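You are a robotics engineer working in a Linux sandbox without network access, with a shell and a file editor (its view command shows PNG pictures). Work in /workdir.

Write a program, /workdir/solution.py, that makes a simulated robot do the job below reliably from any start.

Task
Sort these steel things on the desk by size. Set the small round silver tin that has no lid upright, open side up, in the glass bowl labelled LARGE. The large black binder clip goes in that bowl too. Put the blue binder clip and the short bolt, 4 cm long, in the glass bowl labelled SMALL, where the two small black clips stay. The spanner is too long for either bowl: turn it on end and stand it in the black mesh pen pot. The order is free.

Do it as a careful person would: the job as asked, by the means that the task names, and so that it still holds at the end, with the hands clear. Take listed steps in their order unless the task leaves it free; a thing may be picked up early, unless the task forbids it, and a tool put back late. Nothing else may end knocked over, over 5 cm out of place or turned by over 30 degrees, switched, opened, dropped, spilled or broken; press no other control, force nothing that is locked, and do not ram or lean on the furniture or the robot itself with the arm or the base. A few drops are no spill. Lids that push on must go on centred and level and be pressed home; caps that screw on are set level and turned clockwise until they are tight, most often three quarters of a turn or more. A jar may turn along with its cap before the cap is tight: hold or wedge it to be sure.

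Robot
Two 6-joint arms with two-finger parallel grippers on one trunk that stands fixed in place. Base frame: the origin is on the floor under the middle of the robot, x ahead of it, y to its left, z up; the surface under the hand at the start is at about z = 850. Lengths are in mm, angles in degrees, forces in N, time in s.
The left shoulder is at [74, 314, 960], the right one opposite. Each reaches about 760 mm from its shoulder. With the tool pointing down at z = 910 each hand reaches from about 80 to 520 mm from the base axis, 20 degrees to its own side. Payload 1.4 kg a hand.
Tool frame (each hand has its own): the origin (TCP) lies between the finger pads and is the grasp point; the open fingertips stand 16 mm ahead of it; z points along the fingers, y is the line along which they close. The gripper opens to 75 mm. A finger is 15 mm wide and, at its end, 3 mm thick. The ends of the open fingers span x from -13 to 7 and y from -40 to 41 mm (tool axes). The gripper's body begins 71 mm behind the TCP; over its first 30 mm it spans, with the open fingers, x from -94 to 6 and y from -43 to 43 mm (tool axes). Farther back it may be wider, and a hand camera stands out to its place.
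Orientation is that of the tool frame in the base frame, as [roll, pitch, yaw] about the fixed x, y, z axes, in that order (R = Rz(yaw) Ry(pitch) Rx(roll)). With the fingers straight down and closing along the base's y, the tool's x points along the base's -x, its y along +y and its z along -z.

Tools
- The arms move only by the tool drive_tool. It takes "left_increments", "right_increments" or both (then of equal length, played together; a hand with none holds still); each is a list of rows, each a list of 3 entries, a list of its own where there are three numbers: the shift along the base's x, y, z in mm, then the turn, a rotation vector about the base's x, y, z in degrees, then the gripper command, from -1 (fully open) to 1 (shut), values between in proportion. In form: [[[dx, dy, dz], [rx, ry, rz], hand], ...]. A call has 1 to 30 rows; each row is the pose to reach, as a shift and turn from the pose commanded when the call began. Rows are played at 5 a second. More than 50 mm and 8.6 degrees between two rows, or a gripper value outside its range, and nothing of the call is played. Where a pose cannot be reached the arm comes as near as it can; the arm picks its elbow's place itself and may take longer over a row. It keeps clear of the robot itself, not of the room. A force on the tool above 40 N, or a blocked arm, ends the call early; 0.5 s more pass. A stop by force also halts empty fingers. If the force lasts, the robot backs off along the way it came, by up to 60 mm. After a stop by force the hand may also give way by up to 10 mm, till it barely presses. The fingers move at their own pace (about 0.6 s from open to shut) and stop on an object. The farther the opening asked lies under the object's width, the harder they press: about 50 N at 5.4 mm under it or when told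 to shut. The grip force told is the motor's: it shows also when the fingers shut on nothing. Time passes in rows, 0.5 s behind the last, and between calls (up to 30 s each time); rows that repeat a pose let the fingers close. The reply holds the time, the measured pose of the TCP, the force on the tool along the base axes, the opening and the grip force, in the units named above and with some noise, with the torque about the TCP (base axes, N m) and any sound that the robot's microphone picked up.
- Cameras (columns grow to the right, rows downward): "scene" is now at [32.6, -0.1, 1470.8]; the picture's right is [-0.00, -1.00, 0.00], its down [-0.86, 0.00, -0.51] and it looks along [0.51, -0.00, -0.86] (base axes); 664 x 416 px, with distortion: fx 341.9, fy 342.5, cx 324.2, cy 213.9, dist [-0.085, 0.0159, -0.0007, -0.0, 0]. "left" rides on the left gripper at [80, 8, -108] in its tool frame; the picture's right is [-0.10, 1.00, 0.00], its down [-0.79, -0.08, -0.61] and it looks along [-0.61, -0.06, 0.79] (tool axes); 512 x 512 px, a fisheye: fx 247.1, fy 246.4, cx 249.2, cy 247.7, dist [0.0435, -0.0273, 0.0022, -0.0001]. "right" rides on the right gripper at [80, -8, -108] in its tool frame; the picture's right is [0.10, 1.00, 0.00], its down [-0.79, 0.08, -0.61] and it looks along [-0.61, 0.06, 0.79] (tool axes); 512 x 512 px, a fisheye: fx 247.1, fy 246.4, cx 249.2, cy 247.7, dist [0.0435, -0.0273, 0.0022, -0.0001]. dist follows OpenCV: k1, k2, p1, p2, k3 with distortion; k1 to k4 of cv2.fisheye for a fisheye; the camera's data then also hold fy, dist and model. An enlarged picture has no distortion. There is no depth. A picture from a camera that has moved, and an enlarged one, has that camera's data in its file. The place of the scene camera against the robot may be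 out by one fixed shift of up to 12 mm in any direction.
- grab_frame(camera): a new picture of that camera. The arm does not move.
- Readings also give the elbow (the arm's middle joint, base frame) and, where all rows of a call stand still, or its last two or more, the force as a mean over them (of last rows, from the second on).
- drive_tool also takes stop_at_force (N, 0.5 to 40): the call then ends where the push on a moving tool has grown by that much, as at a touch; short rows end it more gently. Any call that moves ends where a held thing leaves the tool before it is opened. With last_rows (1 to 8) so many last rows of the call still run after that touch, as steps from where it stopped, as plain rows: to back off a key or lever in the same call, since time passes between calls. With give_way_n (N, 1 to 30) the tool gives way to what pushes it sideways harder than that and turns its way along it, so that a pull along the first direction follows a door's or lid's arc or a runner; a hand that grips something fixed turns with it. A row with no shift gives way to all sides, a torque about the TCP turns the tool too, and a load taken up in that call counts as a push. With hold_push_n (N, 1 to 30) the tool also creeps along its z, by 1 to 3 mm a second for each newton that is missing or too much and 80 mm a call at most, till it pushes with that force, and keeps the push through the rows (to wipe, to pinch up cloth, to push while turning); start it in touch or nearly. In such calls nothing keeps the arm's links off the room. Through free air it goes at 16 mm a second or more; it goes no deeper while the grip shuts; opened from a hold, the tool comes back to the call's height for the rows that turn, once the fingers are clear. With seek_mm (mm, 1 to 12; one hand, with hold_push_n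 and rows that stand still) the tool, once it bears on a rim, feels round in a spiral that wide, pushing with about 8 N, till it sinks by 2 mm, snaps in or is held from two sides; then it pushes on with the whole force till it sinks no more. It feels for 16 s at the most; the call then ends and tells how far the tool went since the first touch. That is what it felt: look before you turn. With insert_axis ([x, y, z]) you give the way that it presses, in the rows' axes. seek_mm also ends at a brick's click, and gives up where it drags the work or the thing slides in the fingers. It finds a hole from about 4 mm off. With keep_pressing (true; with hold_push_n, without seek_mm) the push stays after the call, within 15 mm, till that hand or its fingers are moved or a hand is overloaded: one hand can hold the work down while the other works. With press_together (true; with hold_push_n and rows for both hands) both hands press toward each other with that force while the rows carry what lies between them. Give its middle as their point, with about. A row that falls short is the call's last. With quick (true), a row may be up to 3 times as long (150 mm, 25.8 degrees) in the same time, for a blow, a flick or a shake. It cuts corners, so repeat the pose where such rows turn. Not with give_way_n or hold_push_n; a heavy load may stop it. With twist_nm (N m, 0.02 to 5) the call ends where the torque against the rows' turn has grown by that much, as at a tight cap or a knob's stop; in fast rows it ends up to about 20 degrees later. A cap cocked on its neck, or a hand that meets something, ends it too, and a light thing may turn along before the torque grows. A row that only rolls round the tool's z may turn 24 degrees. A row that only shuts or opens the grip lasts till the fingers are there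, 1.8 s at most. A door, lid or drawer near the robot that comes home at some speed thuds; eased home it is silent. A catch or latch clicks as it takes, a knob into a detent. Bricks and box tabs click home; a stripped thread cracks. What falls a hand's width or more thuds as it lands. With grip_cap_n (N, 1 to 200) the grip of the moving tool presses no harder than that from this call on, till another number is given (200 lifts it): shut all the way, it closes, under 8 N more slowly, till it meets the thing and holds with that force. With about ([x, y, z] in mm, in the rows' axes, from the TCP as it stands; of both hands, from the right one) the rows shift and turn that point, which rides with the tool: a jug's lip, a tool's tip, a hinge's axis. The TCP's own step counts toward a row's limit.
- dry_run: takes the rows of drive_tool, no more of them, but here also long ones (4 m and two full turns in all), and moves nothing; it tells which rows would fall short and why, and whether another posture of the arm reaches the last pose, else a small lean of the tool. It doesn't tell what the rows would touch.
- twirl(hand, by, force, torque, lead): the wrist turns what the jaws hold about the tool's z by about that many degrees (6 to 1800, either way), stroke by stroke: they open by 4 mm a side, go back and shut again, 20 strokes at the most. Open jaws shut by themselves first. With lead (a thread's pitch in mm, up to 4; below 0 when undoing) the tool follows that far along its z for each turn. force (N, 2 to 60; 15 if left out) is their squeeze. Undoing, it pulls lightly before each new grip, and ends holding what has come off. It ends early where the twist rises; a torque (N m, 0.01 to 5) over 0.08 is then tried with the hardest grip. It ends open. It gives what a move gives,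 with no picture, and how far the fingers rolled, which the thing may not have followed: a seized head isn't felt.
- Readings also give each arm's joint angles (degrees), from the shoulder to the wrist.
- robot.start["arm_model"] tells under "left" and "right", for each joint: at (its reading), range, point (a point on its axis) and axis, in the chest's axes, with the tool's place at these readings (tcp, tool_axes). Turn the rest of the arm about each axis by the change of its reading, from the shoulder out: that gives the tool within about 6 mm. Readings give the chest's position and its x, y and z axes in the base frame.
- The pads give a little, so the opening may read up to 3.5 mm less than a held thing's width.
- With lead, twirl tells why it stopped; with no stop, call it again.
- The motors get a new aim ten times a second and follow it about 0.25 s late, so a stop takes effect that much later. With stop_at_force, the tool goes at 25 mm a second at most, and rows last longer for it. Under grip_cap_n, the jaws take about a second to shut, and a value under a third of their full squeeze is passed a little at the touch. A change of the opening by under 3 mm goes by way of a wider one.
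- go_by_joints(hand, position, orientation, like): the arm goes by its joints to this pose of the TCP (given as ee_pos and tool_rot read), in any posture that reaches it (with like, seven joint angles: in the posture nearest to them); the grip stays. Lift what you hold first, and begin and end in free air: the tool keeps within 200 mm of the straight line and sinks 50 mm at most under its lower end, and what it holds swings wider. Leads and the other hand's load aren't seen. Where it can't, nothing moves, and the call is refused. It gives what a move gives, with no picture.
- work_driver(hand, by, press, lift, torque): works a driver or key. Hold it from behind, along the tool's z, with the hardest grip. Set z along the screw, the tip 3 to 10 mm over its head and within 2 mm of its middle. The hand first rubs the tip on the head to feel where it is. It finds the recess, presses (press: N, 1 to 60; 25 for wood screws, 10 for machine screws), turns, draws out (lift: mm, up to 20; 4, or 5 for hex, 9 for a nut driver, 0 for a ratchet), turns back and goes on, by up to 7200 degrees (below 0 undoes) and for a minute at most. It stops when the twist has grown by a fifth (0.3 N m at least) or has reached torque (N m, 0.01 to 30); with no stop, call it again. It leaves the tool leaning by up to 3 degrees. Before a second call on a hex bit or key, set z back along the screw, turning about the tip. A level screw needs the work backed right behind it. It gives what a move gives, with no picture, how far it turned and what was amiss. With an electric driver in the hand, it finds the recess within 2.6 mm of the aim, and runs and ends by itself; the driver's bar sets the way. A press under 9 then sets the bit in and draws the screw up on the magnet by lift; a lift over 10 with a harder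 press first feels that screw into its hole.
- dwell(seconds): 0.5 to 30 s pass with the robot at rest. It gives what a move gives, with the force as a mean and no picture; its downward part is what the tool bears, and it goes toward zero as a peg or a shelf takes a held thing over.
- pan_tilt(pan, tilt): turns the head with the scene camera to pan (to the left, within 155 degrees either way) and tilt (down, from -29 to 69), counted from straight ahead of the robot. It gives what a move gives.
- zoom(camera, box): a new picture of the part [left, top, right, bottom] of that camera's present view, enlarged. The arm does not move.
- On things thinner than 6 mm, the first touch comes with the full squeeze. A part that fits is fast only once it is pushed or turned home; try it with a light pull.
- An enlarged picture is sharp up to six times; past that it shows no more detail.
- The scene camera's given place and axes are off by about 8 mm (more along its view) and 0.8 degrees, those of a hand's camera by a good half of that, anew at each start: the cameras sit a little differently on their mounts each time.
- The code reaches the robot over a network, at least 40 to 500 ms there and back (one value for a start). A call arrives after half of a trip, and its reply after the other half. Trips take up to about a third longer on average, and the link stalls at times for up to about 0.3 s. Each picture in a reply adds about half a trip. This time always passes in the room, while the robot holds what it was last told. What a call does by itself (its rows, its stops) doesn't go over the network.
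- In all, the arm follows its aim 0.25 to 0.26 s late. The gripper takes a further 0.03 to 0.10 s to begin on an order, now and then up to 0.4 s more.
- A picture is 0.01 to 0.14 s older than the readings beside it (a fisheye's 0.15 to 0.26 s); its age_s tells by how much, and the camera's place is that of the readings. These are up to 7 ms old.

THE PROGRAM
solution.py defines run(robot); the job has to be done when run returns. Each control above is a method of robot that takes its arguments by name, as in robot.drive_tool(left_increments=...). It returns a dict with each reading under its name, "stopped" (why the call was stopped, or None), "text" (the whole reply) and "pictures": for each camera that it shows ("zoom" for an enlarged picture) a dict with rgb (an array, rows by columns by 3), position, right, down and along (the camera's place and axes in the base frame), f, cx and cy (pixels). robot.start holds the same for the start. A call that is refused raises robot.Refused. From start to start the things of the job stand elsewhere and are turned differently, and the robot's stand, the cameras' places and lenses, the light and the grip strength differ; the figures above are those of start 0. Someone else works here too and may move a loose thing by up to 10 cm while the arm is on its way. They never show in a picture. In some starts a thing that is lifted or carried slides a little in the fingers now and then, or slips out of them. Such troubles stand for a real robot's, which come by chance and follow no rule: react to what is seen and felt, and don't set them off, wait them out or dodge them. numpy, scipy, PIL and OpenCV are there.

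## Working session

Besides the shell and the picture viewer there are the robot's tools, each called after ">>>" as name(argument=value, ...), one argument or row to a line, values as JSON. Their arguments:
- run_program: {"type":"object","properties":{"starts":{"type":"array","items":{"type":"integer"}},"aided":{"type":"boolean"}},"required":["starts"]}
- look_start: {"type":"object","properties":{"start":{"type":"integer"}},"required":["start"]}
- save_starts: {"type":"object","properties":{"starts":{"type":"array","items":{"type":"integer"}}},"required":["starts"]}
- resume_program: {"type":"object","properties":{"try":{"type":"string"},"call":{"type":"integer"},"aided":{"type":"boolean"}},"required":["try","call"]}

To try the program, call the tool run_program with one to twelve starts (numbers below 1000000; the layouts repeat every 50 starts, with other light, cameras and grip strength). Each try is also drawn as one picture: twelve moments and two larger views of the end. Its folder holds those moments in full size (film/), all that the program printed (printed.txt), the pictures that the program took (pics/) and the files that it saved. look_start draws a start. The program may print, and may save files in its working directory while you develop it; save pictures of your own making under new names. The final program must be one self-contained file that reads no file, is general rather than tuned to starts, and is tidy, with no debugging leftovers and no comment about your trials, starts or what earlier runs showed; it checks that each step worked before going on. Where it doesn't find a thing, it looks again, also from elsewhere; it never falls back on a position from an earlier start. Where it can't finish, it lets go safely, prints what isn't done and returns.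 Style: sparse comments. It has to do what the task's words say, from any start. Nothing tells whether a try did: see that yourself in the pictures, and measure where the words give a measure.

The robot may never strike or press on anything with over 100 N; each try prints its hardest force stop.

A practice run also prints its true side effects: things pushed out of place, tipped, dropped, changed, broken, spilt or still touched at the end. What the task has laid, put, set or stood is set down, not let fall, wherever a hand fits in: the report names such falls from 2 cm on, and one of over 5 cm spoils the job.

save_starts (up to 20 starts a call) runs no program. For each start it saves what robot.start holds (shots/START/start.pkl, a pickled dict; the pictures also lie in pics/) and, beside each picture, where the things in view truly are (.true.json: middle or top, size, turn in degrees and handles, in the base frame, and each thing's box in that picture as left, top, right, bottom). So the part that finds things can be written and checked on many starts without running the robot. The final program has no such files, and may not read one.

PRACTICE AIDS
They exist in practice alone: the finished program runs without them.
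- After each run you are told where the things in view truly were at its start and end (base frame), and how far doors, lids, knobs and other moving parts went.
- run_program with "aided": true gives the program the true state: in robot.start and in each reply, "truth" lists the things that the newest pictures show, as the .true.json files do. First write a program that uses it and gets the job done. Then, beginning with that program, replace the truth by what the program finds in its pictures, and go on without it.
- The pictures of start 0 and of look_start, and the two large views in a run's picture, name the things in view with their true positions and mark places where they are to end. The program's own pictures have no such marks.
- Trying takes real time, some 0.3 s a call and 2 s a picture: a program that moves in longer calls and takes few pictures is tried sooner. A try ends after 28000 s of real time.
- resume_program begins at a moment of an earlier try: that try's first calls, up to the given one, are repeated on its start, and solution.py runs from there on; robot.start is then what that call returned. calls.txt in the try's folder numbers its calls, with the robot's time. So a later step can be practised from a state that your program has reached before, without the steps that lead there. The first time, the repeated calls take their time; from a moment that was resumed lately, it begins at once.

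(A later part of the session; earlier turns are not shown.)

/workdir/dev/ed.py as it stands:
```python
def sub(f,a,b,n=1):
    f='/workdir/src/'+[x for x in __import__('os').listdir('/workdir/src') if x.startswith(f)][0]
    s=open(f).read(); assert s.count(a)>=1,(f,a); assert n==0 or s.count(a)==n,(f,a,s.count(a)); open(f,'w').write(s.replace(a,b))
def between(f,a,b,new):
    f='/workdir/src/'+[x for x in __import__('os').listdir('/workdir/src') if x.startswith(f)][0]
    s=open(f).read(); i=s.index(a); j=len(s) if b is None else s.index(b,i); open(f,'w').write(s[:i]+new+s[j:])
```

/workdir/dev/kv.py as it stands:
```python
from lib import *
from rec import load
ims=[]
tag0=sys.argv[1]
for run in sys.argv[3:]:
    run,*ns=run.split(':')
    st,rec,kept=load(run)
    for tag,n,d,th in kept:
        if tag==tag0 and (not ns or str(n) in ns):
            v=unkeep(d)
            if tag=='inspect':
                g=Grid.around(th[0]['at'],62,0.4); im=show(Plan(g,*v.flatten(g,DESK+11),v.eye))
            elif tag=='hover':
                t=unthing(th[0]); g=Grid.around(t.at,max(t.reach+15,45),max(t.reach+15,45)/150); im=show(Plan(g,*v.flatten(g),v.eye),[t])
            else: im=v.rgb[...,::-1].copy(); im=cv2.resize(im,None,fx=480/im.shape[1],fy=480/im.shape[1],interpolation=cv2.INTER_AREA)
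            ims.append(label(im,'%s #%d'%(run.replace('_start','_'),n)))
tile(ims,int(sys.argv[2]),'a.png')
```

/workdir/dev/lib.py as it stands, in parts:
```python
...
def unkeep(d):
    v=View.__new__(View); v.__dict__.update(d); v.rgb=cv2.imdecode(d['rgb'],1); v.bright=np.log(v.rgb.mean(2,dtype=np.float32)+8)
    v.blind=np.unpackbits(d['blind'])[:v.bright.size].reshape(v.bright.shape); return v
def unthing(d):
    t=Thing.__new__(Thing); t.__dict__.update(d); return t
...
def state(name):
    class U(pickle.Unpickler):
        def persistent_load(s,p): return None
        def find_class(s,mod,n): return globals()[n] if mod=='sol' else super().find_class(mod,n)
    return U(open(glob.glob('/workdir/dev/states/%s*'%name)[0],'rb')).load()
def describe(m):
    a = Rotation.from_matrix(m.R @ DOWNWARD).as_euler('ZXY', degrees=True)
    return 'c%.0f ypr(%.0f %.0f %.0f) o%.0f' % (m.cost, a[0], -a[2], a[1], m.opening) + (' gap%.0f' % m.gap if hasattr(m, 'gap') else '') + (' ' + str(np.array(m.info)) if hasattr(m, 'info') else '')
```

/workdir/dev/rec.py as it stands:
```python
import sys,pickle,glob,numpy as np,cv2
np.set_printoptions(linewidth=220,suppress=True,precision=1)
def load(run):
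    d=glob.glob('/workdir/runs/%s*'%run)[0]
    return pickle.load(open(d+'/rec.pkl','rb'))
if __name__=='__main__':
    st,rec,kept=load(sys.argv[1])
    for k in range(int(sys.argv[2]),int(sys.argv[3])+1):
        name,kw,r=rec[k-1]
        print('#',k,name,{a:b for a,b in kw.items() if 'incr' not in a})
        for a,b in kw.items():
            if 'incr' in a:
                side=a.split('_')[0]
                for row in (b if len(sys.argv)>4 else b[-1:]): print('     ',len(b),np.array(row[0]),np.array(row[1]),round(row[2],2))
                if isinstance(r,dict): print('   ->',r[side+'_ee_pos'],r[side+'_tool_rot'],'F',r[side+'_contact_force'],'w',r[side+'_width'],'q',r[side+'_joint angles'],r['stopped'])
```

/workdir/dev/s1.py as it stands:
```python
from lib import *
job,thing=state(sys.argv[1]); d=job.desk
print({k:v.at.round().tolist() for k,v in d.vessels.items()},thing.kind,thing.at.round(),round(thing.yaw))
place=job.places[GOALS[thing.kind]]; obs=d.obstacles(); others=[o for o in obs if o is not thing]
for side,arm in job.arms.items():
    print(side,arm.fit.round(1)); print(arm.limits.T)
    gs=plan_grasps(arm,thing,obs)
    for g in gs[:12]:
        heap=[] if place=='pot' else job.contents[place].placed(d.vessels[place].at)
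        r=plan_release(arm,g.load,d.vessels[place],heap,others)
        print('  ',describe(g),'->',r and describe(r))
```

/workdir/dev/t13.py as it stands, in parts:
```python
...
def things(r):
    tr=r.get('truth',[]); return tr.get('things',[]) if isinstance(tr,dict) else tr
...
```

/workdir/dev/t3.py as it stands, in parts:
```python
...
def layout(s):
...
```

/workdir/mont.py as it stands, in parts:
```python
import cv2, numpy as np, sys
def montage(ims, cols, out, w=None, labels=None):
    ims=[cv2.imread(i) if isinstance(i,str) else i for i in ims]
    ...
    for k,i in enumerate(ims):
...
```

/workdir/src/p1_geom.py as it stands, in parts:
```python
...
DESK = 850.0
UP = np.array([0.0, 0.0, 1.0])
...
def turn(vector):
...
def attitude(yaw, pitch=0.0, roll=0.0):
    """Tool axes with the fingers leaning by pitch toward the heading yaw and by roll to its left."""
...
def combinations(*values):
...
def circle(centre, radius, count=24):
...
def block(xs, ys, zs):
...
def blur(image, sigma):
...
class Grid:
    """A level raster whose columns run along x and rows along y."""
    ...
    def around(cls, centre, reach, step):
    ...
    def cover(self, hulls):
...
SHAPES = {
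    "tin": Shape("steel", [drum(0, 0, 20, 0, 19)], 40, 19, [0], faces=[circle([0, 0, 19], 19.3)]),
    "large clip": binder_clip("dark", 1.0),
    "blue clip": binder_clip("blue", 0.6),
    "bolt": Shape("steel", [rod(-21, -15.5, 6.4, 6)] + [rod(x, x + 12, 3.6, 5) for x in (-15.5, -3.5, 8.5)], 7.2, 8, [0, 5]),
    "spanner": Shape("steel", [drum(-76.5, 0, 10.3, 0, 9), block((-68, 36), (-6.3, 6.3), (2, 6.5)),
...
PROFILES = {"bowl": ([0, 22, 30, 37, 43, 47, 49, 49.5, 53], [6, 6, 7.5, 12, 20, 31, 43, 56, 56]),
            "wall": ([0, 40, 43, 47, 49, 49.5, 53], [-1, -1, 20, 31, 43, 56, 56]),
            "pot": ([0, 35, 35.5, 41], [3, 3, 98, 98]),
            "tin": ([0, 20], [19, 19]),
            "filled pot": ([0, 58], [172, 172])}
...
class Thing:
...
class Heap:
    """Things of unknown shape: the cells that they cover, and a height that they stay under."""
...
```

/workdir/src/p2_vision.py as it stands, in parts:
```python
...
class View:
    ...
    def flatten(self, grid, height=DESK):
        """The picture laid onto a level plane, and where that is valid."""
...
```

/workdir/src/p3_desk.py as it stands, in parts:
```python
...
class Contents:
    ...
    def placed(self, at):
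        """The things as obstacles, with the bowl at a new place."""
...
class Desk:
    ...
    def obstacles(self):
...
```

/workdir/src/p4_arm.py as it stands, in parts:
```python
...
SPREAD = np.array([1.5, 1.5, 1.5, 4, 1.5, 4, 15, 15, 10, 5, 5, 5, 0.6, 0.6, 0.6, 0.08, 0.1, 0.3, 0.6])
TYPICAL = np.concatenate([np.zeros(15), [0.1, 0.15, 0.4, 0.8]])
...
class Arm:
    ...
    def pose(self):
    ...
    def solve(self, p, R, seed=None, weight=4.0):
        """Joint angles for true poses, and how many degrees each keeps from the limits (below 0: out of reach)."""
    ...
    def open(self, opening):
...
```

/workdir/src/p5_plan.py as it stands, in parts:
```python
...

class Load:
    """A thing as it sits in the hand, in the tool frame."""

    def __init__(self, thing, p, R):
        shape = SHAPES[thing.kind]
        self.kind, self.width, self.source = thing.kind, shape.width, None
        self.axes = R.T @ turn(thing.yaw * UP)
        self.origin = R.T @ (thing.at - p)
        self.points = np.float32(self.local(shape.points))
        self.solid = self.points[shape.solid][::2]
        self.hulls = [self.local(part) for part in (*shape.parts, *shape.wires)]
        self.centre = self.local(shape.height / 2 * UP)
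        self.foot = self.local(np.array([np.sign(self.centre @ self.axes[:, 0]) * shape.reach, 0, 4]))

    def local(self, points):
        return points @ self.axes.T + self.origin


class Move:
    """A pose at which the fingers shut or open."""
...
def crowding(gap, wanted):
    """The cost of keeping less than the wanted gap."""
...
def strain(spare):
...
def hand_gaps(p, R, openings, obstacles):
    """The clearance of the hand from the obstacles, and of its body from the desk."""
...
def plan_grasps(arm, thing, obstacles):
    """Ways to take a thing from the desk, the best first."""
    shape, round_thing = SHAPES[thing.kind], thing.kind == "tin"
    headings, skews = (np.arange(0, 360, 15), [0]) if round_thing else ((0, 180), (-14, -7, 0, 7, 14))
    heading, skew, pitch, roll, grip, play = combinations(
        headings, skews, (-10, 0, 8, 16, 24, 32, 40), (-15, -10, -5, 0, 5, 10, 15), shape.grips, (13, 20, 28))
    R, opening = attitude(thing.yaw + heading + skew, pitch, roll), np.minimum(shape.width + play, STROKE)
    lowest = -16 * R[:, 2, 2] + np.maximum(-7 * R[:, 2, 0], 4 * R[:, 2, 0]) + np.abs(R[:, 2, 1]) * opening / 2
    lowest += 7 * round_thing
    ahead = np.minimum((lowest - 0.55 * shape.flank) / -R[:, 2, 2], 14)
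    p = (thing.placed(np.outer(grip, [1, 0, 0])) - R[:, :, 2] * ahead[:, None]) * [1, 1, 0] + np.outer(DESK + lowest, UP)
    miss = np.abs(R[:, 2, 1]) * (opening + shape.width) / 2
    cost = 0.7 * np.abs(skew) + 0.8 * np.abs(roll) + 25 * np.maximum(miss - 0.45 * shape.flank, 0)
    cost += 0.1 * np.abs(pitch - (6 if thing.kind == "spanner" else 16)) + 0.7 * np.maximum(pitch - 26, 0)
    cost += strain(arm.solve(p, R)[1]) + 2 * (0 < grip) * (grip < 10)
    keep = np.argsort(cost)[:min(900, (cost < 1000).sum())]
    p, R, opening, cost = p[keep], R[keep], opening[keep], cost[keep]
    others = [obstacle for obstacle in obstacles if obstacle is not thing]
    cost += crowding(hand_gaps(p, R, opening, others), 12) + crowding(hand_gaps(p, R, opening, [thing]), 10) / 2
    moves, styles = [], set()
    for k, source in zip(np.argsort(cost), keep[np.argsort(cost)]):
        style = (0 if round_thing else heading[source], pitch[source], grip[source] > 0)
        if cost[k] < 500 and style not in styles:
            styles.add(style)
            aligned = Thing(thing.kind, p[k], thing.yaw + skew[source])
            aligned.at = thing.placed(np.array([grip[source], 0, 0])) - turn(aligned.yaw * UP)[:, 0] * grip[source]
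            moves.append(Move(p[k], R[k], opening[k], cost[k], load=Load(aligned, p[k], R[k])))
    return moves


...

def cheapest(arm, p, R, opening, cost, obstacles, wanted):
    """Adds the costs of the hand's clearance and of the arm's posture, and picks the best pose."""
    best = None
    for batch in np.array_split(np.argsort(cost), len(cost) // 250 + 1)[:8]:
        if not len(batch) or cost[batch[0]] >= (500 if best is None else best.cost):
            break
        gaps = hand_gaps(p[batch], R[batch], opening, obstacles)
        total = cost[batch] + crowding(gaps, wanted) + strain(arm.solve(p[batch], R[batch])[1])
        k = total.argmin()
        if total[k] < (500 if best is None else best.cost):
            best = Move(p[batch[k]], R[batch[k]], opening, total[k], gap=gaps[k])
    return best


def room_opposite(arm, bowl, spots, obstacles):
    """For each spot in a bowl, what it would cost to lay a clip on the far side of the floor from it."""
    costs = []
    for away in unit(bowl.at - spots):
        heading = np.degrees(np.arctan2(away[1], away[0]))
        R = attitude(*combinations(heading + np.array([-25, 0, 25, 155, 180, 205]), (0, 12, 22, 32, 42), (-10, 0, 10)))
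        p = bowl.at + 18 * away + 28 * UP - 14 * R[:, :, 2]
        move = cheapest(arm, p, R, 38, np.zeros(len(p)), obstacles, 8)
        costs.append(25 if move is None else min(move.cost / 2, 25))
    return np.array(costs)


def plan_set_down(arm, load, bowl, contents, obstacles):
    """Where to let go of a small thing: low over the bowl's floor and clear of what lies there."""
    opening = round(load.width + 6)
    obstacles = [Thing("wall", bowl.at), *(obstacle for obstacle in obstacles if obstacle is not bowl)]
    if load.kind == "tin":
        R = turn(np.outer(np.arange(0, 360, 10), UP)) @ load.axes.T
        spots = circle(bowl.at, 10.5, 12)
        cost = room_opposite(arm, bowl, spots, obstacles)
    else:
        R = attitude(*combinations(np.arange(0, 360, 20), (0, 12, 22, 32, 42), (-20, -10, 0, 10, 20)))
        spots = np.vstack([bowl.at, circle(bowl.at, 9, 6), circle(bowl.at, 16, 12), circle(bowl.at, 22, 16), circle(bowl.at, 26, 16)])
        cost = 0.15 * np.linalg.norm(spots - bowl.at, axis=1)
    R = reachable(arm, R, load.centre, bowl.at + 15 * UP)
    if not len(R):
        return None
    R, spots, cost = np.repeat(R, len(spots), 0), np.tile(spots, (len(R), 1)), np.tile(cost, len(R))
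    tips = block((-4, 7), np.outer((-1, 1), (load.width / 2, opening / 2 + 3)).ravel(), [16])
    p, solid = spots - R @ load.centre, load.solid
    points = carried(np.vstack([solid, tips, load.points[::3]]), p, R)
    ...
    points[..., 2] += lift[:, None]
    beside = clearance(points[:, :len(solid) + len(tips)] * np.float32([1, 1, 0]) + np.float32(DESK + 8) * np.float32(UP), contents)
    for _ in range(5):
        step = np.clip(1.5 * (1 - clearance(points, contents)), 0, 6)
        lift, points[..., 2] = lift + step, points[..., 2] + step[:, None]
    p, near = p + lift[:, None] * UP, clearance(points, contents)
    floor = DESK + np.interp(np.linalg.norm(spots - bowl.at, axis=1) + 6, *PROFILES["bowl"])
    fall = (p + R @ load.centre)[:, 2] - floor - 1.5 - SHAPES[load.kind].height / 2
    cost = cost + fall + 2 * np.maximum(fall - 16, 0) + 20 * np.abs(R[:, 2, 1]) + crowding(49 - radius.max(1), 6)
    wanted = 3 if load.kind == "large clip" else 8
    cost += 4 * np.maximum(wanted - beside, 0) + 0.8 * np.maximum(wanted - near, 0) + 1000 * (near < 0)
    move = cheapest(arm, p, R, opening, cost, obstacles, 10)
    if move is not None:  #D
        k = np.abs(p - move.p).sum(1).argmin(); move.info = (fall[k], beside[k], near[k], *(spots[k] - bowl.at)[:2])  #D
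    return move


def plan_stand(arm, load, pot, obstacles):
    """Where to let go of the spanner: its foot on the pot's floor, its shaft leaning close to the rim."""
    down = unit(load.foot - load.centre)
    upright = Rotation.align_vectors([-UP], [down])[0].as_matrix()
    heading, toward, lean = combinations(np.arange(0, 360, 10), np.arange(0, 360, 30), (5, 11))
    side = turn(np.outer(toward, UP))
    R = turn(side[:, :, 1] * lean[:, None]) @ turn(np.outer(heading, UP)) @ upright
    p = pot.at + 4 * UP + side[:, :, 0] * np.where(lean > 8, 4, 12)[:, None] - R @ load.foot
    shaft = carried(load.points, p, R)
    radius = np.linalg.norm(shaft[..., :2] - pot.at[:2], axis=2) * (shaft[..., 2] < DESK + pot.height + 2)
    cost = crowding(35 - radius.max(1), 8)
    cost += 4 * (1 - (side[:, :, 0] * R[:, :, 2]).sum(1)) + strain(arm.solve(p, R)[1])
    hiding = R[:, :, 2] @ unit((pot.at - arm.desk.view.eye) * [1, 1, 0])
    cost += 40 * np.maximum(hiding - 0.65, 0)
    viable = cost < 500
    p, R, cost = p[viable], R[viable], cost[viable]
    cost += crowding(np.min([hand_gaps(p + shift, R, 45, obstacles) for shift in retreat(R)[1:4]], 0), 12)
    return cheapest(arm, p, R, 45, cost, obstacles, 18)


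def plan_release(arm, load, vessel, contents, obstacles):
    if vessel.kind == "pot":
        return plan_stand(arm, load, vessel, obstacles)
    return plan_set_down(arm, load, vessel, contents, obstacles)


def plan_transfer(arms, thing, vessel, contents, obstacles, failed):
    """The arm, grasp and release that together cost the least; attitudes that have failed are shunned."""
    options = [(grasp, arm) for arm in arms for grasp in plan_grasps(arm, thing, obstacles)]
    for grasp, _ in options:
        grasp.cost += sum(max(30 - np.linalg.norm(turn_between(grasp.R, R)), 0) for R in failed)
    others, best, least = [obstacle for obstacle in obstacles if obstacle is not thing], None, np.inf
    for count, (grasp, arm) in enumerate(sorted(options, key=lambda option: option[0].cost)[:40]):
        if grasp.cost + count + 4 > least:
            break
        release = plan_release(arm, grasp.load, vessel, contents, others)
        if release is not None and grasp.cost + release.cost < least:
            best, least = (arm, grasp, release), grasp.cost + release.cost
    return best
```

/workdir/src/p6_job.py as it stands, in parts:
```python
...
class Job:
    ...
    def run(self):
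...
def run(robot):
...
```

```bash
cd /workdir; cat dev/moves.py; cat > dev/s2.py <<'EOF'
import glob,re,ast,numpy as np,os
for d in sorted(glob.glob('runs/0*_start*')):
    if not os.path.exists(d+'/dev.txt'): continue
    S=[ast.literal_eval(re.sub(r'np.float64\((.*?)\)',r'\1',l[l.index('{'):l.index('}')+1])) for l in open(d+'/dev.txt') if ' survey {' in l]
    T=[ast.literal_eval(re.sub(r'np.float64\((.*?)\)',r'\1',l[l.index('}')+2:])) for l in open(d+'/dev.txt') if ' survey {' in l]
    if not S: continue
    out=[]
    for a,b in zip(S[:-1],S[1:]):
        for k in a:
            if np.hypot(*np.subtract(a[k],b[k]))>25: out.append('%s %s>%s'%(k,np.int32(a[k]),np.int32(b[k])))
    if not d.startswith('runs/015'):
      for a,b in zip(T[:-1],T[1:]):
        for k in a:
            if k in b and np.hypot(*np.subtract(a[k][0],b[k][0]))>25: out.append('%s %s>%s'%(k,np.int32(a[k][0]),np.int32(b[k][0])))
    if out: print(d[5:],out, {k:np.int32(v).tolist() for k,v in S[-1].items()})
EOF
python3 dev/s2.py; ls shots | tr '\n' ' '
```

```text
import sys; sys.path.insert(0,'/workdir/dev')
from rec import *
st,rec,kept=load(sys.argv[1])
last={}
for k,(name,kw,r) in enumerate([(0,0,st)]+rec):
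    if not isinstance(r,dict) or not r.get('pictures'): continue
    tr=r.get('truth',[]); tr=tr.get('things',[]) if isinstance(tr,dict) else tr
    for t in tr:
        if 'centre' not in t or any(w in t['name'] for w in('lever','jaw','button')): continue
        key=t['name']+('' if t['name']!='glass bowl' else 'LR'[t['centre'][1]<20])
        if 'small binder' in key: continue
        c=np.array(t['centre']+[t.get('yaw',0),t.get('tilt',0)],float)
        if key in last and (np.abs(c[:3]-last[key][1][:3]).max()>2 or abs(c[4]-last[key][1][4])>4) and (len(sys.argv)<3 or any(w in key for w in sys.argv[2:])): print('#%d..%d'%(last[key][0],k),key,last[key][1],'->',c)
        last[key]=(k,c)
007_start1 ['blue clip [ 450 -280]>[ 632 -518]'] {'left': [537, 135], 'right': [533, -261], 'pot': [557, -1]}
008_start2 ['right [ 524 -223]>[ 512 -254]'] {'left': [606, 120], 'right': [512, -254], 'pot': [604, -35]}
008_start3 ['pot [641  10]>[583  17]'] {'left': [614, 161], 'right': [597, -243], 'pot': [583, 17]}
008_start5 ['pot [544 -34]>[485 -42]'] {'left': [522, 78], 'right': [510, -164], 'pot': [485, -42]}
008_start6 ['left [560 116]>[596 188]'] {'left': [598, 188], 'right': [571, -200], 'pot': [608, -26]}
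009_start10 ['pot [526  75]>[484  10]'] {'left': [608, 260], 'right': [573, -238], 'pot': [484, 10]}
009_start12 ['tin [436 323]>[528 338]'] {'left': [570, 231], 'right': [652, -265], 'pot': [506, 24]}
011_start52 ['tin [415 307]>[436 252]'] {'left': [600, 117], 'right': [514, -226], 'pot': [596, -37]}
011_start54 ['pot [625  21]>[596 -56]'] {'left': [642, 170], 'right': [660, -236], 'pot': [596, -56]}
015_start102 ['pot [599 -62]>[ 595 -159]'] {'left': [605, 93], 'right': [515, -249], 'pot': [595, -161]}
015_start104 ['pot [629  10]>[612 -86]'] {'left': [648, 157], 'right': [661, -247], 'pot': [612, -86]}
015_start106 ['pot [608 -26]>[579 -90]'] {'left': [559, 113], 'right': [574, -204], 'pot': [579, -90]}
0 1 10 11 12 13 14 15 16 17 18 19 2 3 4 5 6 7 8 9 
```

```bash
cd /workdir; cp -r src src_011; python3 - <<'EOF'
import sys; sys.path.insert(0,'dev')
from ed import *
sub('p5','''        R = turn(np.outer(np.arange(0, 360, 10), UP)) @ load.axes.T
        spots = circle(bowl.at, 10.5, 12)
        cost = room_opposite(arm, bowl, spots, obstacles)
    else:
        R = attitude(*combinations(np.arange(0, 360, 20), (0, 12, 22, 32, 42), (-20, -10, 0, 10, 20)))
''','''        heading, tilt = combinations(np.arange(0, 360, 10), (-8, 0, 8, 16))
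        R = turn(np.outer(heading, UP)) @ load.axes.T @ turn(np.outer(tilt, [0, -1, 0]))
        spots = circle(bowl.at, 10.5, 12)
        cost = room_opposite(arm, bowl, spots, obstacles)
    else:
        R = attitude(*combinations(np.arange(0, 360, 20), (0, 12, 22, 32, 42, 52), (-20, -10, 0, 10, 20)))
''')
sub('p5','''    cost = cost + fall + 2 * np.maximum(fall - 16, 0) + 20 * np.abs(R[:, 2, 1]) + crowding(49 - radius.max(1), 6)
''','''    cost = cost + 20 * np.abs(R[:, 2, 1]) + crowding(49 - radius.max(1), 6)
    if load.kind == "tin":
        cost += 1.5 * np.degrees(np.arccos(np.minimum(R[:, 2] @ load.axes[:, 2], 1)))
''')
sub('p5','''    move = cheapest(arm, p, R, opening, cost, obstacles, 10)
    if move is not None:  #D
        k = np.abs(p - move.p).sum(1).argmin(); move.info = (fall[k], beside[k], near[k], *(spots[k] - bowl.at)[:2])  #D
    return move
''','''    move = None
    for extra in (0, 5, 10, 17, 25, 34):
        drop = (1 + (load.kind == "tin")) * (fall + extra) + 3 * np.maximum(fall + extra - 16, 0) + 1000 * (fall + extra > 42)
        move = cheapest(arm, p + extra * UP, R, opening, cost + drop, obstacles, 10, move)
    if move is not None:  #D
        k = (np.abs(p - move.p)[:, :2].sum(1) + np.abs(R - move.R).sum((1, 2))).argmin(); move.info = (fall[k] + move.p[2] - p[k, 2], beside[k], near[k], *(spots[k] - bowl.at)[:2])  #D
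    return move
''')
sub('p5','''def cheapest(arm, p, R, opening, cost, obstacles, wanted):
    """Adds the costs of the hand's clearance and of the arm's posture, and picks the best pose."""
    best = None
''','''def cheapest(arm, p, R, opening, cost, obstacles, wanted, best=None):
    """Adds the costs of the hand's clearance and of the arm's posture, and picks the best pose."""
''')
sub('p5','''    headings, skews = (np.arange(0, 360, 15), [0]) if round_thing else ((0, 180), (-14, -7, 0, 7, 14))
''','''    most = {"tin": 0, "bolt": 28}.get(thing.kind, 14)
    headings, skews = np.arange(0, 360, 15 if round_thing else 180), np.arange(-most, most + 1, 7)
''')
EOF
python3 dev/s1.py 015_start104_62 | head -12; python3 - <<'EOF'
import sys; sys.path.insert(0,'/workdir/dev')
from lib import *
job,thing=state('015_start104_62'); d=job.desk; arm=job.arms['left']
for yaw in (-45,-30,-15,0,15,30):
    R=attitude(yaw,40); p=thing.at+20*UP
    q,s=arm.solve(p,R); print(yaw,q.round(),s, hand_gaps(p[None],R[None],np.array([60]),[o for o in d.obstacles() if o is not thing]))
R=attitude(0,30); print(describe(Move(0,R@turn([0,-10,0]),0,0)))
EOF
```

```text
{'left': [648.0, 157.0, 850.0], 'right': [658.0, -247.0, 850.0], 'pot': [612.0, -86.0, 850.0]} tin [478. 254. 850.] 0
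left [  0.8  -1.4  -1.1   1.4   1.5  -1.3   2.1 -13.1  -0.6  -0.7   1.6  -1.6   0.1  -0.4  -0.3   0.1   0.1   0.4   1.2]
[[-148.  -88.   31.  -88.   12. -118.]
 [ 173.  118.  175.   88.  168.  118.]]
   c0 ypr(45 16 0) o68 -> c96 ypr(-5 32 0) o46 gap2 [ 16.5  25.   25.  -10.5   0. ]
   c1 ypr(30 8 0) o68 -> None
   c1 ypr(60 24 0) o68 -> c76 ypr(0 32 0) o46 gap3 [ 14.8  25.   25.  -10.5   0. ]
   c2 ypr(45 -0 0) o60 -> None
   c3 ypr(-105 -10 0) o60 -> None
   c6 ypr(-15 32 0) o60 -> c60 ypr(-5 32 0) o46 gap6 [ 20.1  25.   25.  -10.5   0. ]
right [ 0.3 -2.1 -1.1  0.1  1.4  2.6 -3.3 -9.7 -7.   4.1 -0.2  3.9  0.2 -0.6  0.   0.1  0.1  0.3  1. ]
[[-148.  -88.   31.  -88.   12. -118.]
-45 [[ -4.  19. 114.  17.  60. -39.]] [47.5] [25.]
-30 [[ -2.  16. 119.   8.  69. -23.]] [55.8] [25.]
-15 [[  1.  14. 122.   3.  80.  -9.]] [52.7] [25.]
0 [[  5.  14. 123.   3.  92.   5.]] [52.2] [25.]
15 [[  8.  15. 121.   6. 103.  20.]] [54.2] [25.]
30 [[ 10.  18. 116.  13. 114.  35.]] [54.3] [25.]
c0 ypr(-0 40 0) o0
```

```bash
cd /workdir; python3 - <<'EOF'
import sys; sys.path.insert(0,'dev')
from ed import *
sub('p5','''    keep = np.argsort(cost)[:min(900, (cost < 1000).sum())]
''','''    order = np.argsort(cost)[:(cost < 1000).sum()]
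    keep = np.concatenate([order[pitch[order] == value][:260] for value in np.unique(pitch)])
''')
EOF
time python3 dev/s1.py 015_start104_62 | head -12
cat > dev/stress.py <<'EOF'
"""stress LAYOUTS...: shifts one thing as the mover might and plans the transfers that it bears on"""
from t3 import *
N=int(sys.argv[1]); GAP=float(sys.argv[2])
JOB=(('tin','left'),('large clip','left'),('blue clip','right'),('bolt','right'),('spanner','pot'))
def outline(t):
    return circle(t.at,t.reach,36) if t.kind in ('bowl','pot','tin') else t.placed(SHAPES[t.kind].points)*[1,1,0]+DESK*UP
def apart(a,b): return np.linalg.norm(outline(a)[:,None]-outline(b)[None],axis=2).min() if np.linalg.norm(a.at-b.at)>max(a.reach*(a.kind in PROFILES),b.reach*(b.kind in PROFILES)) else -1
def case(s,n):
    L=layout(s)
    if L is None: return None
    d,arms=L; rng=np.random.default_rng([s,n]); al={**d.vessels,**d.things}
    back=max(v.at[0] for v in d.vessels.values())+45; front=min(t.at[0] for t in al.values())-15
    for _ in range(200):
        k=rng.choice(list(al)); t=al[k]; old=t.at.copy(); a=rng.uniform(0,6.283); t.at=old+rng.uniform(40,100)*np.array([np.cos(a),np.sin(a),0])
        if front<t.at[0]<back and all(apart(t,o)>GAP for o in al.values() if o is not t): break
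        t.at=old
    for arm in arms: arm.fit=TYPICAL+rng.normal(size=19)*SPREAD*0.5*(np.arange(19)<6)
    return d,arms,k,t,rng
if __name__=='__main__':
  for s in map(int,sys.argv[3:]):
    for n in range(N):
        c=case(s,n)
        if c is None: continue
        d,arms,k,t,rng=c; inside={'left':[],'right':[],'pot':[]}
        b=d.vessels['right']; g=Grid.around(b.at,60,.5)
        inside['right'].append(Heap(g,g.cover([Thing('tin',b.at,rng.uniform(0,360)).placed(block((6,28),(-17,17),[0]))]),17))
        out=[]; need={kk for kk,v in JOB if kk in d.things and (kk==k or v==k or np.linalg.norm(d.things[kk].at-t.at)<120+t.reach*.6 or np.linalg.norm(d.vessels[v].at-t.at)<150 and k=='pot')}
        if 'large clip' in need: need.add('tin')
        for kk,v in JOB:
            if kk not in d.things: continue
            th=d.things[kk]
            if kk in need:
                t0=time.time(); plan=None
                for A in ([arms if v=='pot' else [arms[v=='right']]]+[arms]):
                    plan=plan or plan_transfer(A,th,d.vessels[v],inside[v],d.obstacles(),[])
                if plan is None:
                    out.append('%s FAIL(%s)'%(kk,'release' if any(plan_grasps(a,th,d.obstacles()) for a in arms) else 'grasp')); continue
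                arm,g_,r=plan; out.append('%s %d+%d'%(kk[:5],g_.cost,r.cost)+('(f%d)'%r.info[0] if hasattr(r,'info') and r.info[0]>19 else '')+(' t%d'%(time.time()-t0) if time.time()-t0>12 else ''))
                c=r.p+r.R@g_.load.centre; ax=r.R@g_.load.axes[:,0]
                inside[v].append(Thing(kk,[c[0],c[1],856],np.degrees(np.arctan2(ax[1],ax[0]))))
            del d.things[kk]
        print(s,n,k,t.at[:2].astype(int),'|',' | '.join(out),flush=True)
EOF
(timeout 560 python3 dev/stress.py 6 15 0 1 2 3 4 5 6 7 8 9 > /tmp/st1.txt 2>&1 &  timeout 560 python3 dev/stress.py 6 15 10 11 12 13 14 15 16 17 18 19 > /tmp/st2.txt 2>&1; wait); cat /tmp/st1.txt /tmp/st2.txt | wc -l; grep -h "FAIL\|Err" /tmp/st1.txt /tmp/st2.txt; grep -h " t[0-9]" /tmp/st1.txt /tmp/st2.txt | head -20
```

```text
{'left': [648.0, 157.0, 850.0], 'right': [658.0, -247.0, 850.0], 'pot': [612.0, -86.0, 850.0]} tin [478. 254. 850.] 0
left [  0.8  -1.4  -1.1   1.4   1.5  -1.3   2.1 -13.1  -0.6  -0.7   1.6  -1.6   0.1  -0.4  -0.3   0.1   0.1   0.4   1.2]
[[-148.  -88.   31.  -88.   12. -118.]
 [ 173.  118.  175.   88.  168.  118.]]
   c0 ypr(90 16 0) o68 -> c90 ypr(-0 32 0) o46 gap3 [ 16.5  25.   25.  -10.5   0. ]
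   c1 ypr(-45 24 0) o68 -> c80 ypr(-5 32 0) o46 gap7 [ 21.8  25.   25.  -10.5   0. ]
   c1 ypr(75 8 0) o60 -> None
   c2 ypr(60 -0 0) o60 -> None
   c3 ypr(45 -10 0) o60 -> None
   c6 ypr(30 32 0) o60 -> c61 ypr(-10 32 0) o46 gap6 [ 20.1  25.   25.  -10.5   0. ]
   c12 ypr(-30 40 0) o68 -> c52 ypr(-30 40 0) o46 gap5 [ 8.1 25.  25.   9.1 -5.2]
right [ 0.3 -2.1 -1.1  0.1  1.4  2.6 -3.3 -9.7 -7.   4.1 -0.2  3.9  0.2 -0.6  0.   0.1  0.1  0.3  1. ]
98
0 1 spanner [412 121] | tin 0+9 | large 15+27 t21 | spann 0+0
0 2 right [569 -36] | blue  0+32 | bolt 7+37 t17
0 3 large clip [426 205] | tin 0+10 | large 10+27 t18 | spann 0+0
0 5 blue clip [ 378 -203] | blue  0+11 | bolt 0+40 t22
3 1 pot [561  37] | tin 5+20 | large 8+46 t13 | spann 0+0
3 2 right [ 606 -221] | blue  0+21 | bolt 0+44 t18
3 3 right [ 609 -165] | blue  0+7 | bolt 0+28 t14
3 4 right [ 616 -171] | blue  0+30 | bolt 0+47 t14
3 5 right [ 647 -312] | blue  0+33 | bolt 2+42 t12
4 1 right [ 652 -300] | blue  0+16 | bolt 2+27 t13
4 5 right [ 596 -190] | blue  0+23 | bolt 0+44 t23
5 1 bolt [ 425 -288] | blue  0+9 | bolt 2+24 t39
5 2 large clip [439 206] | tin 0+11 | large 3+32 t12
5 3 blue clip [ 443 -256] | blue  1+8 | bolt 0+21 t34
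6 1 right [ 541 -243] | blue  0+17 | bolt 0+30 t26
6 3 right [ 582 -156] | blue  0+7 | bolt 0+25 t15
7 2 pot [472  51] | blue  0+10 | bolt 4+34 t31 | spann 0+0
7 4 left [509 235] | tin 0+10 | large 4+24 t14
10 0 spanner [501 -77] | tin 5+22 | large 3+63 t14 | spann 0+0
10 2 pot [604  99] | tin 5+22 | large 3+63 t16 | spann 0+0
real	0m2.364s
user	0m2.408s
sys	0m0.092s
```

```bash
cd /workdir; python3 - <<'EOF'
import sys; sys.path.insert(0,'dev')
from ed import *
between('p5','def cheapest(','def room_opposite','''def cheapest(arm, p, R, opening, cost, obstacles, wanted, limit):
    """Adds the costs of the hand's clearance and of the arm's posture, and picks the best pose under a limit."""
    best = None
    for batch in np.array_split(np.argsort(cost), len(cost) // 250 + 1)[:8]:
        batch = batch[cost[batch] < limit]
        if not len(batch):
            break
        gaps = hand_gaps(p[batch], R[batch], opening, obstacles)
        total = cost[batch] + crowding(gaps, wanted)
        viable = total < limit
        if viable.any():
            total[viable] += strain(arm.solve(p[batch[viable]], R[batch[viable]])[1])
        k = total.argmin()
        if total[k] < limit:
            best, limit = Move(p[batch[k]], R[batch[k]], opening, total[k], gap=gaps[k]), total[k]
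    return best


''')
sub('p5','np.zeros(len(p)), obstacles, 8)\n        costs.append(25 if move is None else min(move.cost / 2, 25))','np.zeros(len(p)), obstacles, 8, 50)\n        costs.append(25 if move is None else move.cost / 2)')
sub('p5','def plan_set_down(arm, load, bowl, contents, obstacles):','def plan_set_down(arm, load, bowl, contents, obstacles, limit):')
sub('p5','        move = cheapest(arm, p + extra * UP, R, opening, cost + drop, obstacles, 10, move)\n','        move = cheapest(arm, p + extra * UP, R, opening, cost + drop, obstacles, 10, move.cost if move else limit) or move\n')
sub('p5','def plan_stand(arm, load, pot, obstacles):','def plan_stand(arm, load, pot, obstacles, limit):')
sub('p5','viable = cost < 500','viable = cost < limit')
sub('p5','    return cheapest(arm, p, R, 45, cost, obstacles, 18)','    return cheapest(arm, p, R, 45, cost, obstacles, 18, limit)')
between('p5','def plan_release(','def plan_transfer','''def plan_release(arm, load, vessel, contents, obstacles, limit=HOPELESS):
    if vessel.kind == "pot":
        return plan_stand(arm, load, vessel, obstacles, limit)
    return plan_set_down(arm, load, vessel, contents, obstacles, limit)


''')
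sub('p5','''    others, best, least = [obstacle for obstacle in obstacles if obstacle is not thing], None, np.inf
''','''    others, best, least = [obstacle for obstacle in obstacles if obstacle is not thing], None, HOPELESS
''')
sub('p5','''        if grasp.cost + count + 4 > least:
            break
        release = plan_release(arm, grasp.load, vessel, contents, others)
        if release is not None and grasp.cost + release.cost < least:
''','''        if grasp.cost + 2 * count + 4 > least:
            break
        release = plan_release(arm, grasp.load, vessel, contents, others, least - grasp.cost)
        if release is not None:
''')
sub('p5','if cost[k] < 500 and style','if cost[k] < HOPELESS and style')
sub('p5','''class Load:''','''HOPELESS = 500


class Load:''')
EOF
cat > dev/s3.py <<'EOF'
from stress import *
import cProfile,pstats
d,arms,k,t,rng=case(5,1); b=d.vessels['right']; g=Grid.around(b.at,60,.5)
inside=[Heap(g,g.cover([Thing('tin',b.at,30).placed(block((6,28),(-17,17),[0]))]),17),Thing('blue clip',b.at+[-12,0,6],90)]
cProfile.run("plan=plan_transfer(arms[1:],d.things['bolt'],b,inside,d.obstacles(),[])",'/tmp/prof')
pstats.Stats('/tmp/prof').sort_stats('cumtime').print_stats(14); print(describe(plan[1]),describe(plan[2]))
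EOF
python3 dev/s3.py | cut -c1-150
```

```text
Traceback (most recent call last):
  File "/workdir/dev/s3.py", line 1, in <module>
    from stress import *
  File "/workdir/dev/stress.py", line 3, in <module>
    N=int(sys.argv[1]); GAP=float(sys.argv[2])
          ~~~~~~~~^^^
IndexError: list index out of range
```

```bash
cd /workdir; python3 dev/s3.py 1 15 | cut -c1-150
```

```text
Wed Dec 23 02:41:53 2026    /tmp/prof

         77675 function calls in 5.979 seconds

   Ordered by: cumulative time
   List reduced from 236 to 14 due to restriction <14>

   ncalls  tottime  percall  cumtime  percall filename:lineno(function)
        1    0.000    0.000    5.979    5.979 {built-in method builtins.exec}
        1    0.000    0.000    5.979    5.979 <string>:1(<module>)
        1    0.000    0.000    5.979    5.979 /workdir/src/p5_plan.py:190(plan_transfer)
        5    0.003    0.001    5.580    1.116 /workdir/src/p5_plan.py:184(plan_release)
        5    0.090    0.018    5.576    1.115 /workdir/src/p5_plan.py:120(plan_set_down)
       48    0.655    0.014    5.253    0.109 /workdir/src/p1_geom.py:330(clearance)
      108    1.160    0.011    3.881    0.036 /workdir/src/p1_geom.py:301(gap)
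     2098    2.661    0.001    2.661    0.001 {method 'reduce' of 'numpy.ufunc' objects}
      640    0.002    0.000    1.843    0.003 {method 'max' of 'numpy.ndarray' objects}
       35    0.370    0.011    0.659    0.019 /workdir/src/p1_geom.py:325(gap)
        7    0.001    0.000    0.454    0.065 /workdir/src/p4_arm.py:63(solve)
        7    0.080    0.011    0.430    0.061 /workdir/src/p1_geom.py:168(inverse)


c0 ypr(-79 16 0) o35 c14 ypr(-0 12 -20) o13 gap9 [  1.5   8.7   8.7   0.  -22. ]
```

```bash
cd /workdir; sed -i 's/default_rng(\[s,n\])/default_rng([s,n,int(GAP)])/' dev/stress.py; (timeout 570 python3 dev/stress.py 12 8 0 1 2 3 4 5 6 7 8 9 > /tmp/st1.txt 2>&1 &  timeout 570 python3 dev/stress.py 12 8 10 11 12 13 14 15 16 17 18 19 > /tmp/st2.txt 2>&1; wait); cat /tmp/st1.txt /tmp/st2.txt | wc -l; grep -h "FAIL\|Err" /tmp/st1.txt /tmp/st2.txt; echo; grep -hE " [0-9]{3}\+| [5-9][0-9]\+|\+[0-9]{3}|\(f[3-9]" /tmp/st1.txt /tmp/st2.txt | head -30
```

```text
118
11 3 pot [521 -25] | bolt FAIL(grasp) | spann 6+4

4 2 left [695 245] | tin 12+89(f20) | large 0+132(f21)
4 8 left [680 198] | tin 12+68(f20) | large 2+123(f21)
10 4 pot [493  46] | tin 5+20 | large 66+66(f23) | spann 0+0
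10 10 pot [493  26] | tin 5+21 | large 60+66(f23) | spann 0+0
```

```bash
cd /workdir; grep -n "inspect left\|sign tin" runs/015_start10{2,3,6,7}/dev.txt | cut -c1-100; python3 dev/kv.py inspect 4 015_start102:$(grep "inspect left" runs/015_start102/dev.txt | sed -n 2p | cut -d' ' -f1 | tr -d '#') $(for s in 103 105 106 107; do echo 015_start$s:$(grep "sign tin" runs/015_start$s/dev.txt | tail -1 | cut -d' ' -f1 | tr -d '#'); done) $(for s in 52 53 56; do echo 011_start$s:$(grep "sign tin" runs/011_start$s/dev.txt | tail -1 | cut -d' ' -f1 | tr -d '#'); done)
```

```text
runs/015_start102/dev.txt:28:#32    inspect left 0.08 0.0
runs/015_start102/dev.txt:93:#102    inspect left 0.52 0.0
runs/015_start102/dev.txt:94:#102    sign tin 0.5204093782792484
runs/015_start102/dev.txt:189:#213    inspect left 0.41 446.0
runs/015_start103/dev.txt:28:#35    inspect left 0.06 0.0
runs/015_start103/dev.txt:126:#155    inspect left 0.64 79.75
runs/015_start103/dev.txt:127:#155    sign tin 0.6381624317323863
runs/015_start103/dev.txt:215:#261    inspect left 0.4 906.75
runs/015_start106/dev.txt:28:#35    inspect left 0.11 0.0
runs/015_start106/dev.txt:134:#153    inspect left 0.74 48.75
runs/015_start106/dev.txt:135:#153    sign tin 0.7431918995464939
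runs/015_start106/dev.txt:217:#251    inspect left 0.51 783.5
runs/015_start107/dev.txt:28:#36    inspect left 0.06 0.0
runs/015_start107/dev.txt:135:#160    inspect left 0.59 267.75
runs/015_start107/dev.txt:136:#160    sign tin 0.5893677030783951
runs/015_start107/dev.txt:219:#259    inspect left 0.32 835.25
```

View /workdir/v/a.png

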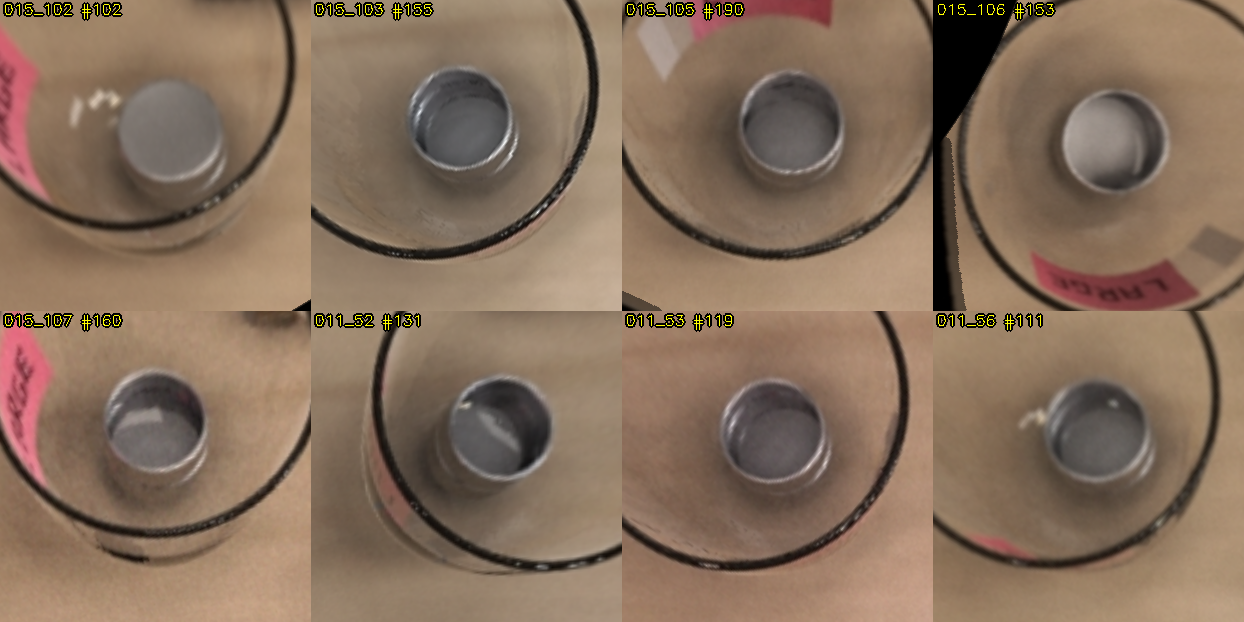

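```bash
cd /workdir; grep "search bolt\|pick bolt\|!!" runs/015_start104/dev.txt | sed 's/np.float64//g' | cut -c1-220 | tail -32; cat > dev/s4.py <<'EOF'
from lib import *
from rec import load
import re
for run in sys.argv[1:]:
    st,rec,kept=load(run); out=[]
    for tag,n,d,th in kept:
        if tag=='inspect' and th[1]['score']>0.38:
            v=unkeep(d); t=unthing(th[1]); g=Grid.around(t.at,16,0.5); rgb,valid=v.flatten(g,t.at[2]+19)
            b=blur(np.log(rgb.mean(2)+8),1.2)[g.cover([circle(t.at,16)])&valid]
            out.append('%d: %.2f s%.2f'%(n,np.ptp(np.percentile(b,(4,96))),t.score))
    print(run,out)
EOF
python3 dev/s4.py $(cd runs; ls -d 010_* 011_* 015_*)
```

```text
#509        search bolt [([733.0, -553.0], 0.33, (0.0)), ([577.0, -133.0], 0.17, (0.37))]
#509 !! Looking again: no way to move the bolt was found.
#521        search bolt []
#527        search bolt []
#531        search bolt [([577.0, -133.0], 0.16, (0.43)), ([733.0, -553.0], 0.3, (0.0))]
#531 !! Looking again: no way to move the bolt was found.
#543        search bolt []
#549        search bolt []
#553        search bolt [([570.0, -115.0], 0.19, (0.06)), ([733.0, -553.0], 0.31, (0.0))]
#553 !! Looking again: no way to move the bolt was found.
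#565        search bolt []
#571        search bolt []
#575        search bolt [([571.0, -116.0], 0.2, (0.07)), ([733.0, -554.0], 0.26, (0.0))]
#578        search bolt []
#581        search bolt []
#585        search bolt []
#588        search bolt []
#593        search bolt []
#597        search bolt []
#604        search bolt []
#610        search bolt []
#614        search bolt [([571.0, -115.0], 0.19, (0.07)), ([733.0, -554.0], 0.28, (0.0))]
#614 !! Looking again: no way to move the bolt was found.
#626        search bolt []
#632        search bolt []
#638        search bolt []
#642        search bolt []
#645        search bolt []
#650        search bolt [([743.0, 108.0], 0.22, (0.01))]
#650 !! Looking again: no way to move the bolt was found.
#657 !! Not done: the tin has not been seen in its place.
#657 !! Not done: the bolt has not been seen in its place.
010_start0 ['112: 0.49 s0.64', '170: 0.80 s0.41']
010_start13 []
010_start14 ['107: 0.79 s0.55', '162: 0.93 s0.42']
010_start15 ['116: 0.86 s0.65']
010_start16 ['113: 0.60 s0.66', '176: 0.85 s0.46']
010_start17 ['113: 0.62 s0.62']
010_start18 ['114: 0.65 s0.51', '168: 0.86 s0.49']
010_start19 ['116: 0.91 s0.60', '170: 0.98 s0.39']
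011_start13 ['114: 0.45 s0.67', '176: 0.93 s0.38']
011_start51 ['116: 0.52 s0.71', '179: 0.79 s0.51']
011_start52 ['131: 1.09 s0.62']
011_start53 ['119: 0.45 s0.66', '183: 1.07 s0.38']
011_start54 ['114: 0.92 s0.50']
011_start56 ['111: 0.52 s0.60', '166: 0.65 s0.39']
011_start58 ['111: 0.59 s0.62']
011_start63 ['122: 0.97 s0.62', '187: 1.04 s0.39']
015_start102 ['102: 0.17 s0.52', '213: 0.16 s0.41']
015_start103 ['155: 0.50 s0.64', '261: 0.80 s0.40']
015_start104 []
015_start105 ['190: 0.53 s0.70', '290: 0.88 s0.49']
015_start106 ['153: 0.96 s0.74', '251: 0.97 s0.51']
015_start107 ['160: 1.02 s0.59']
```

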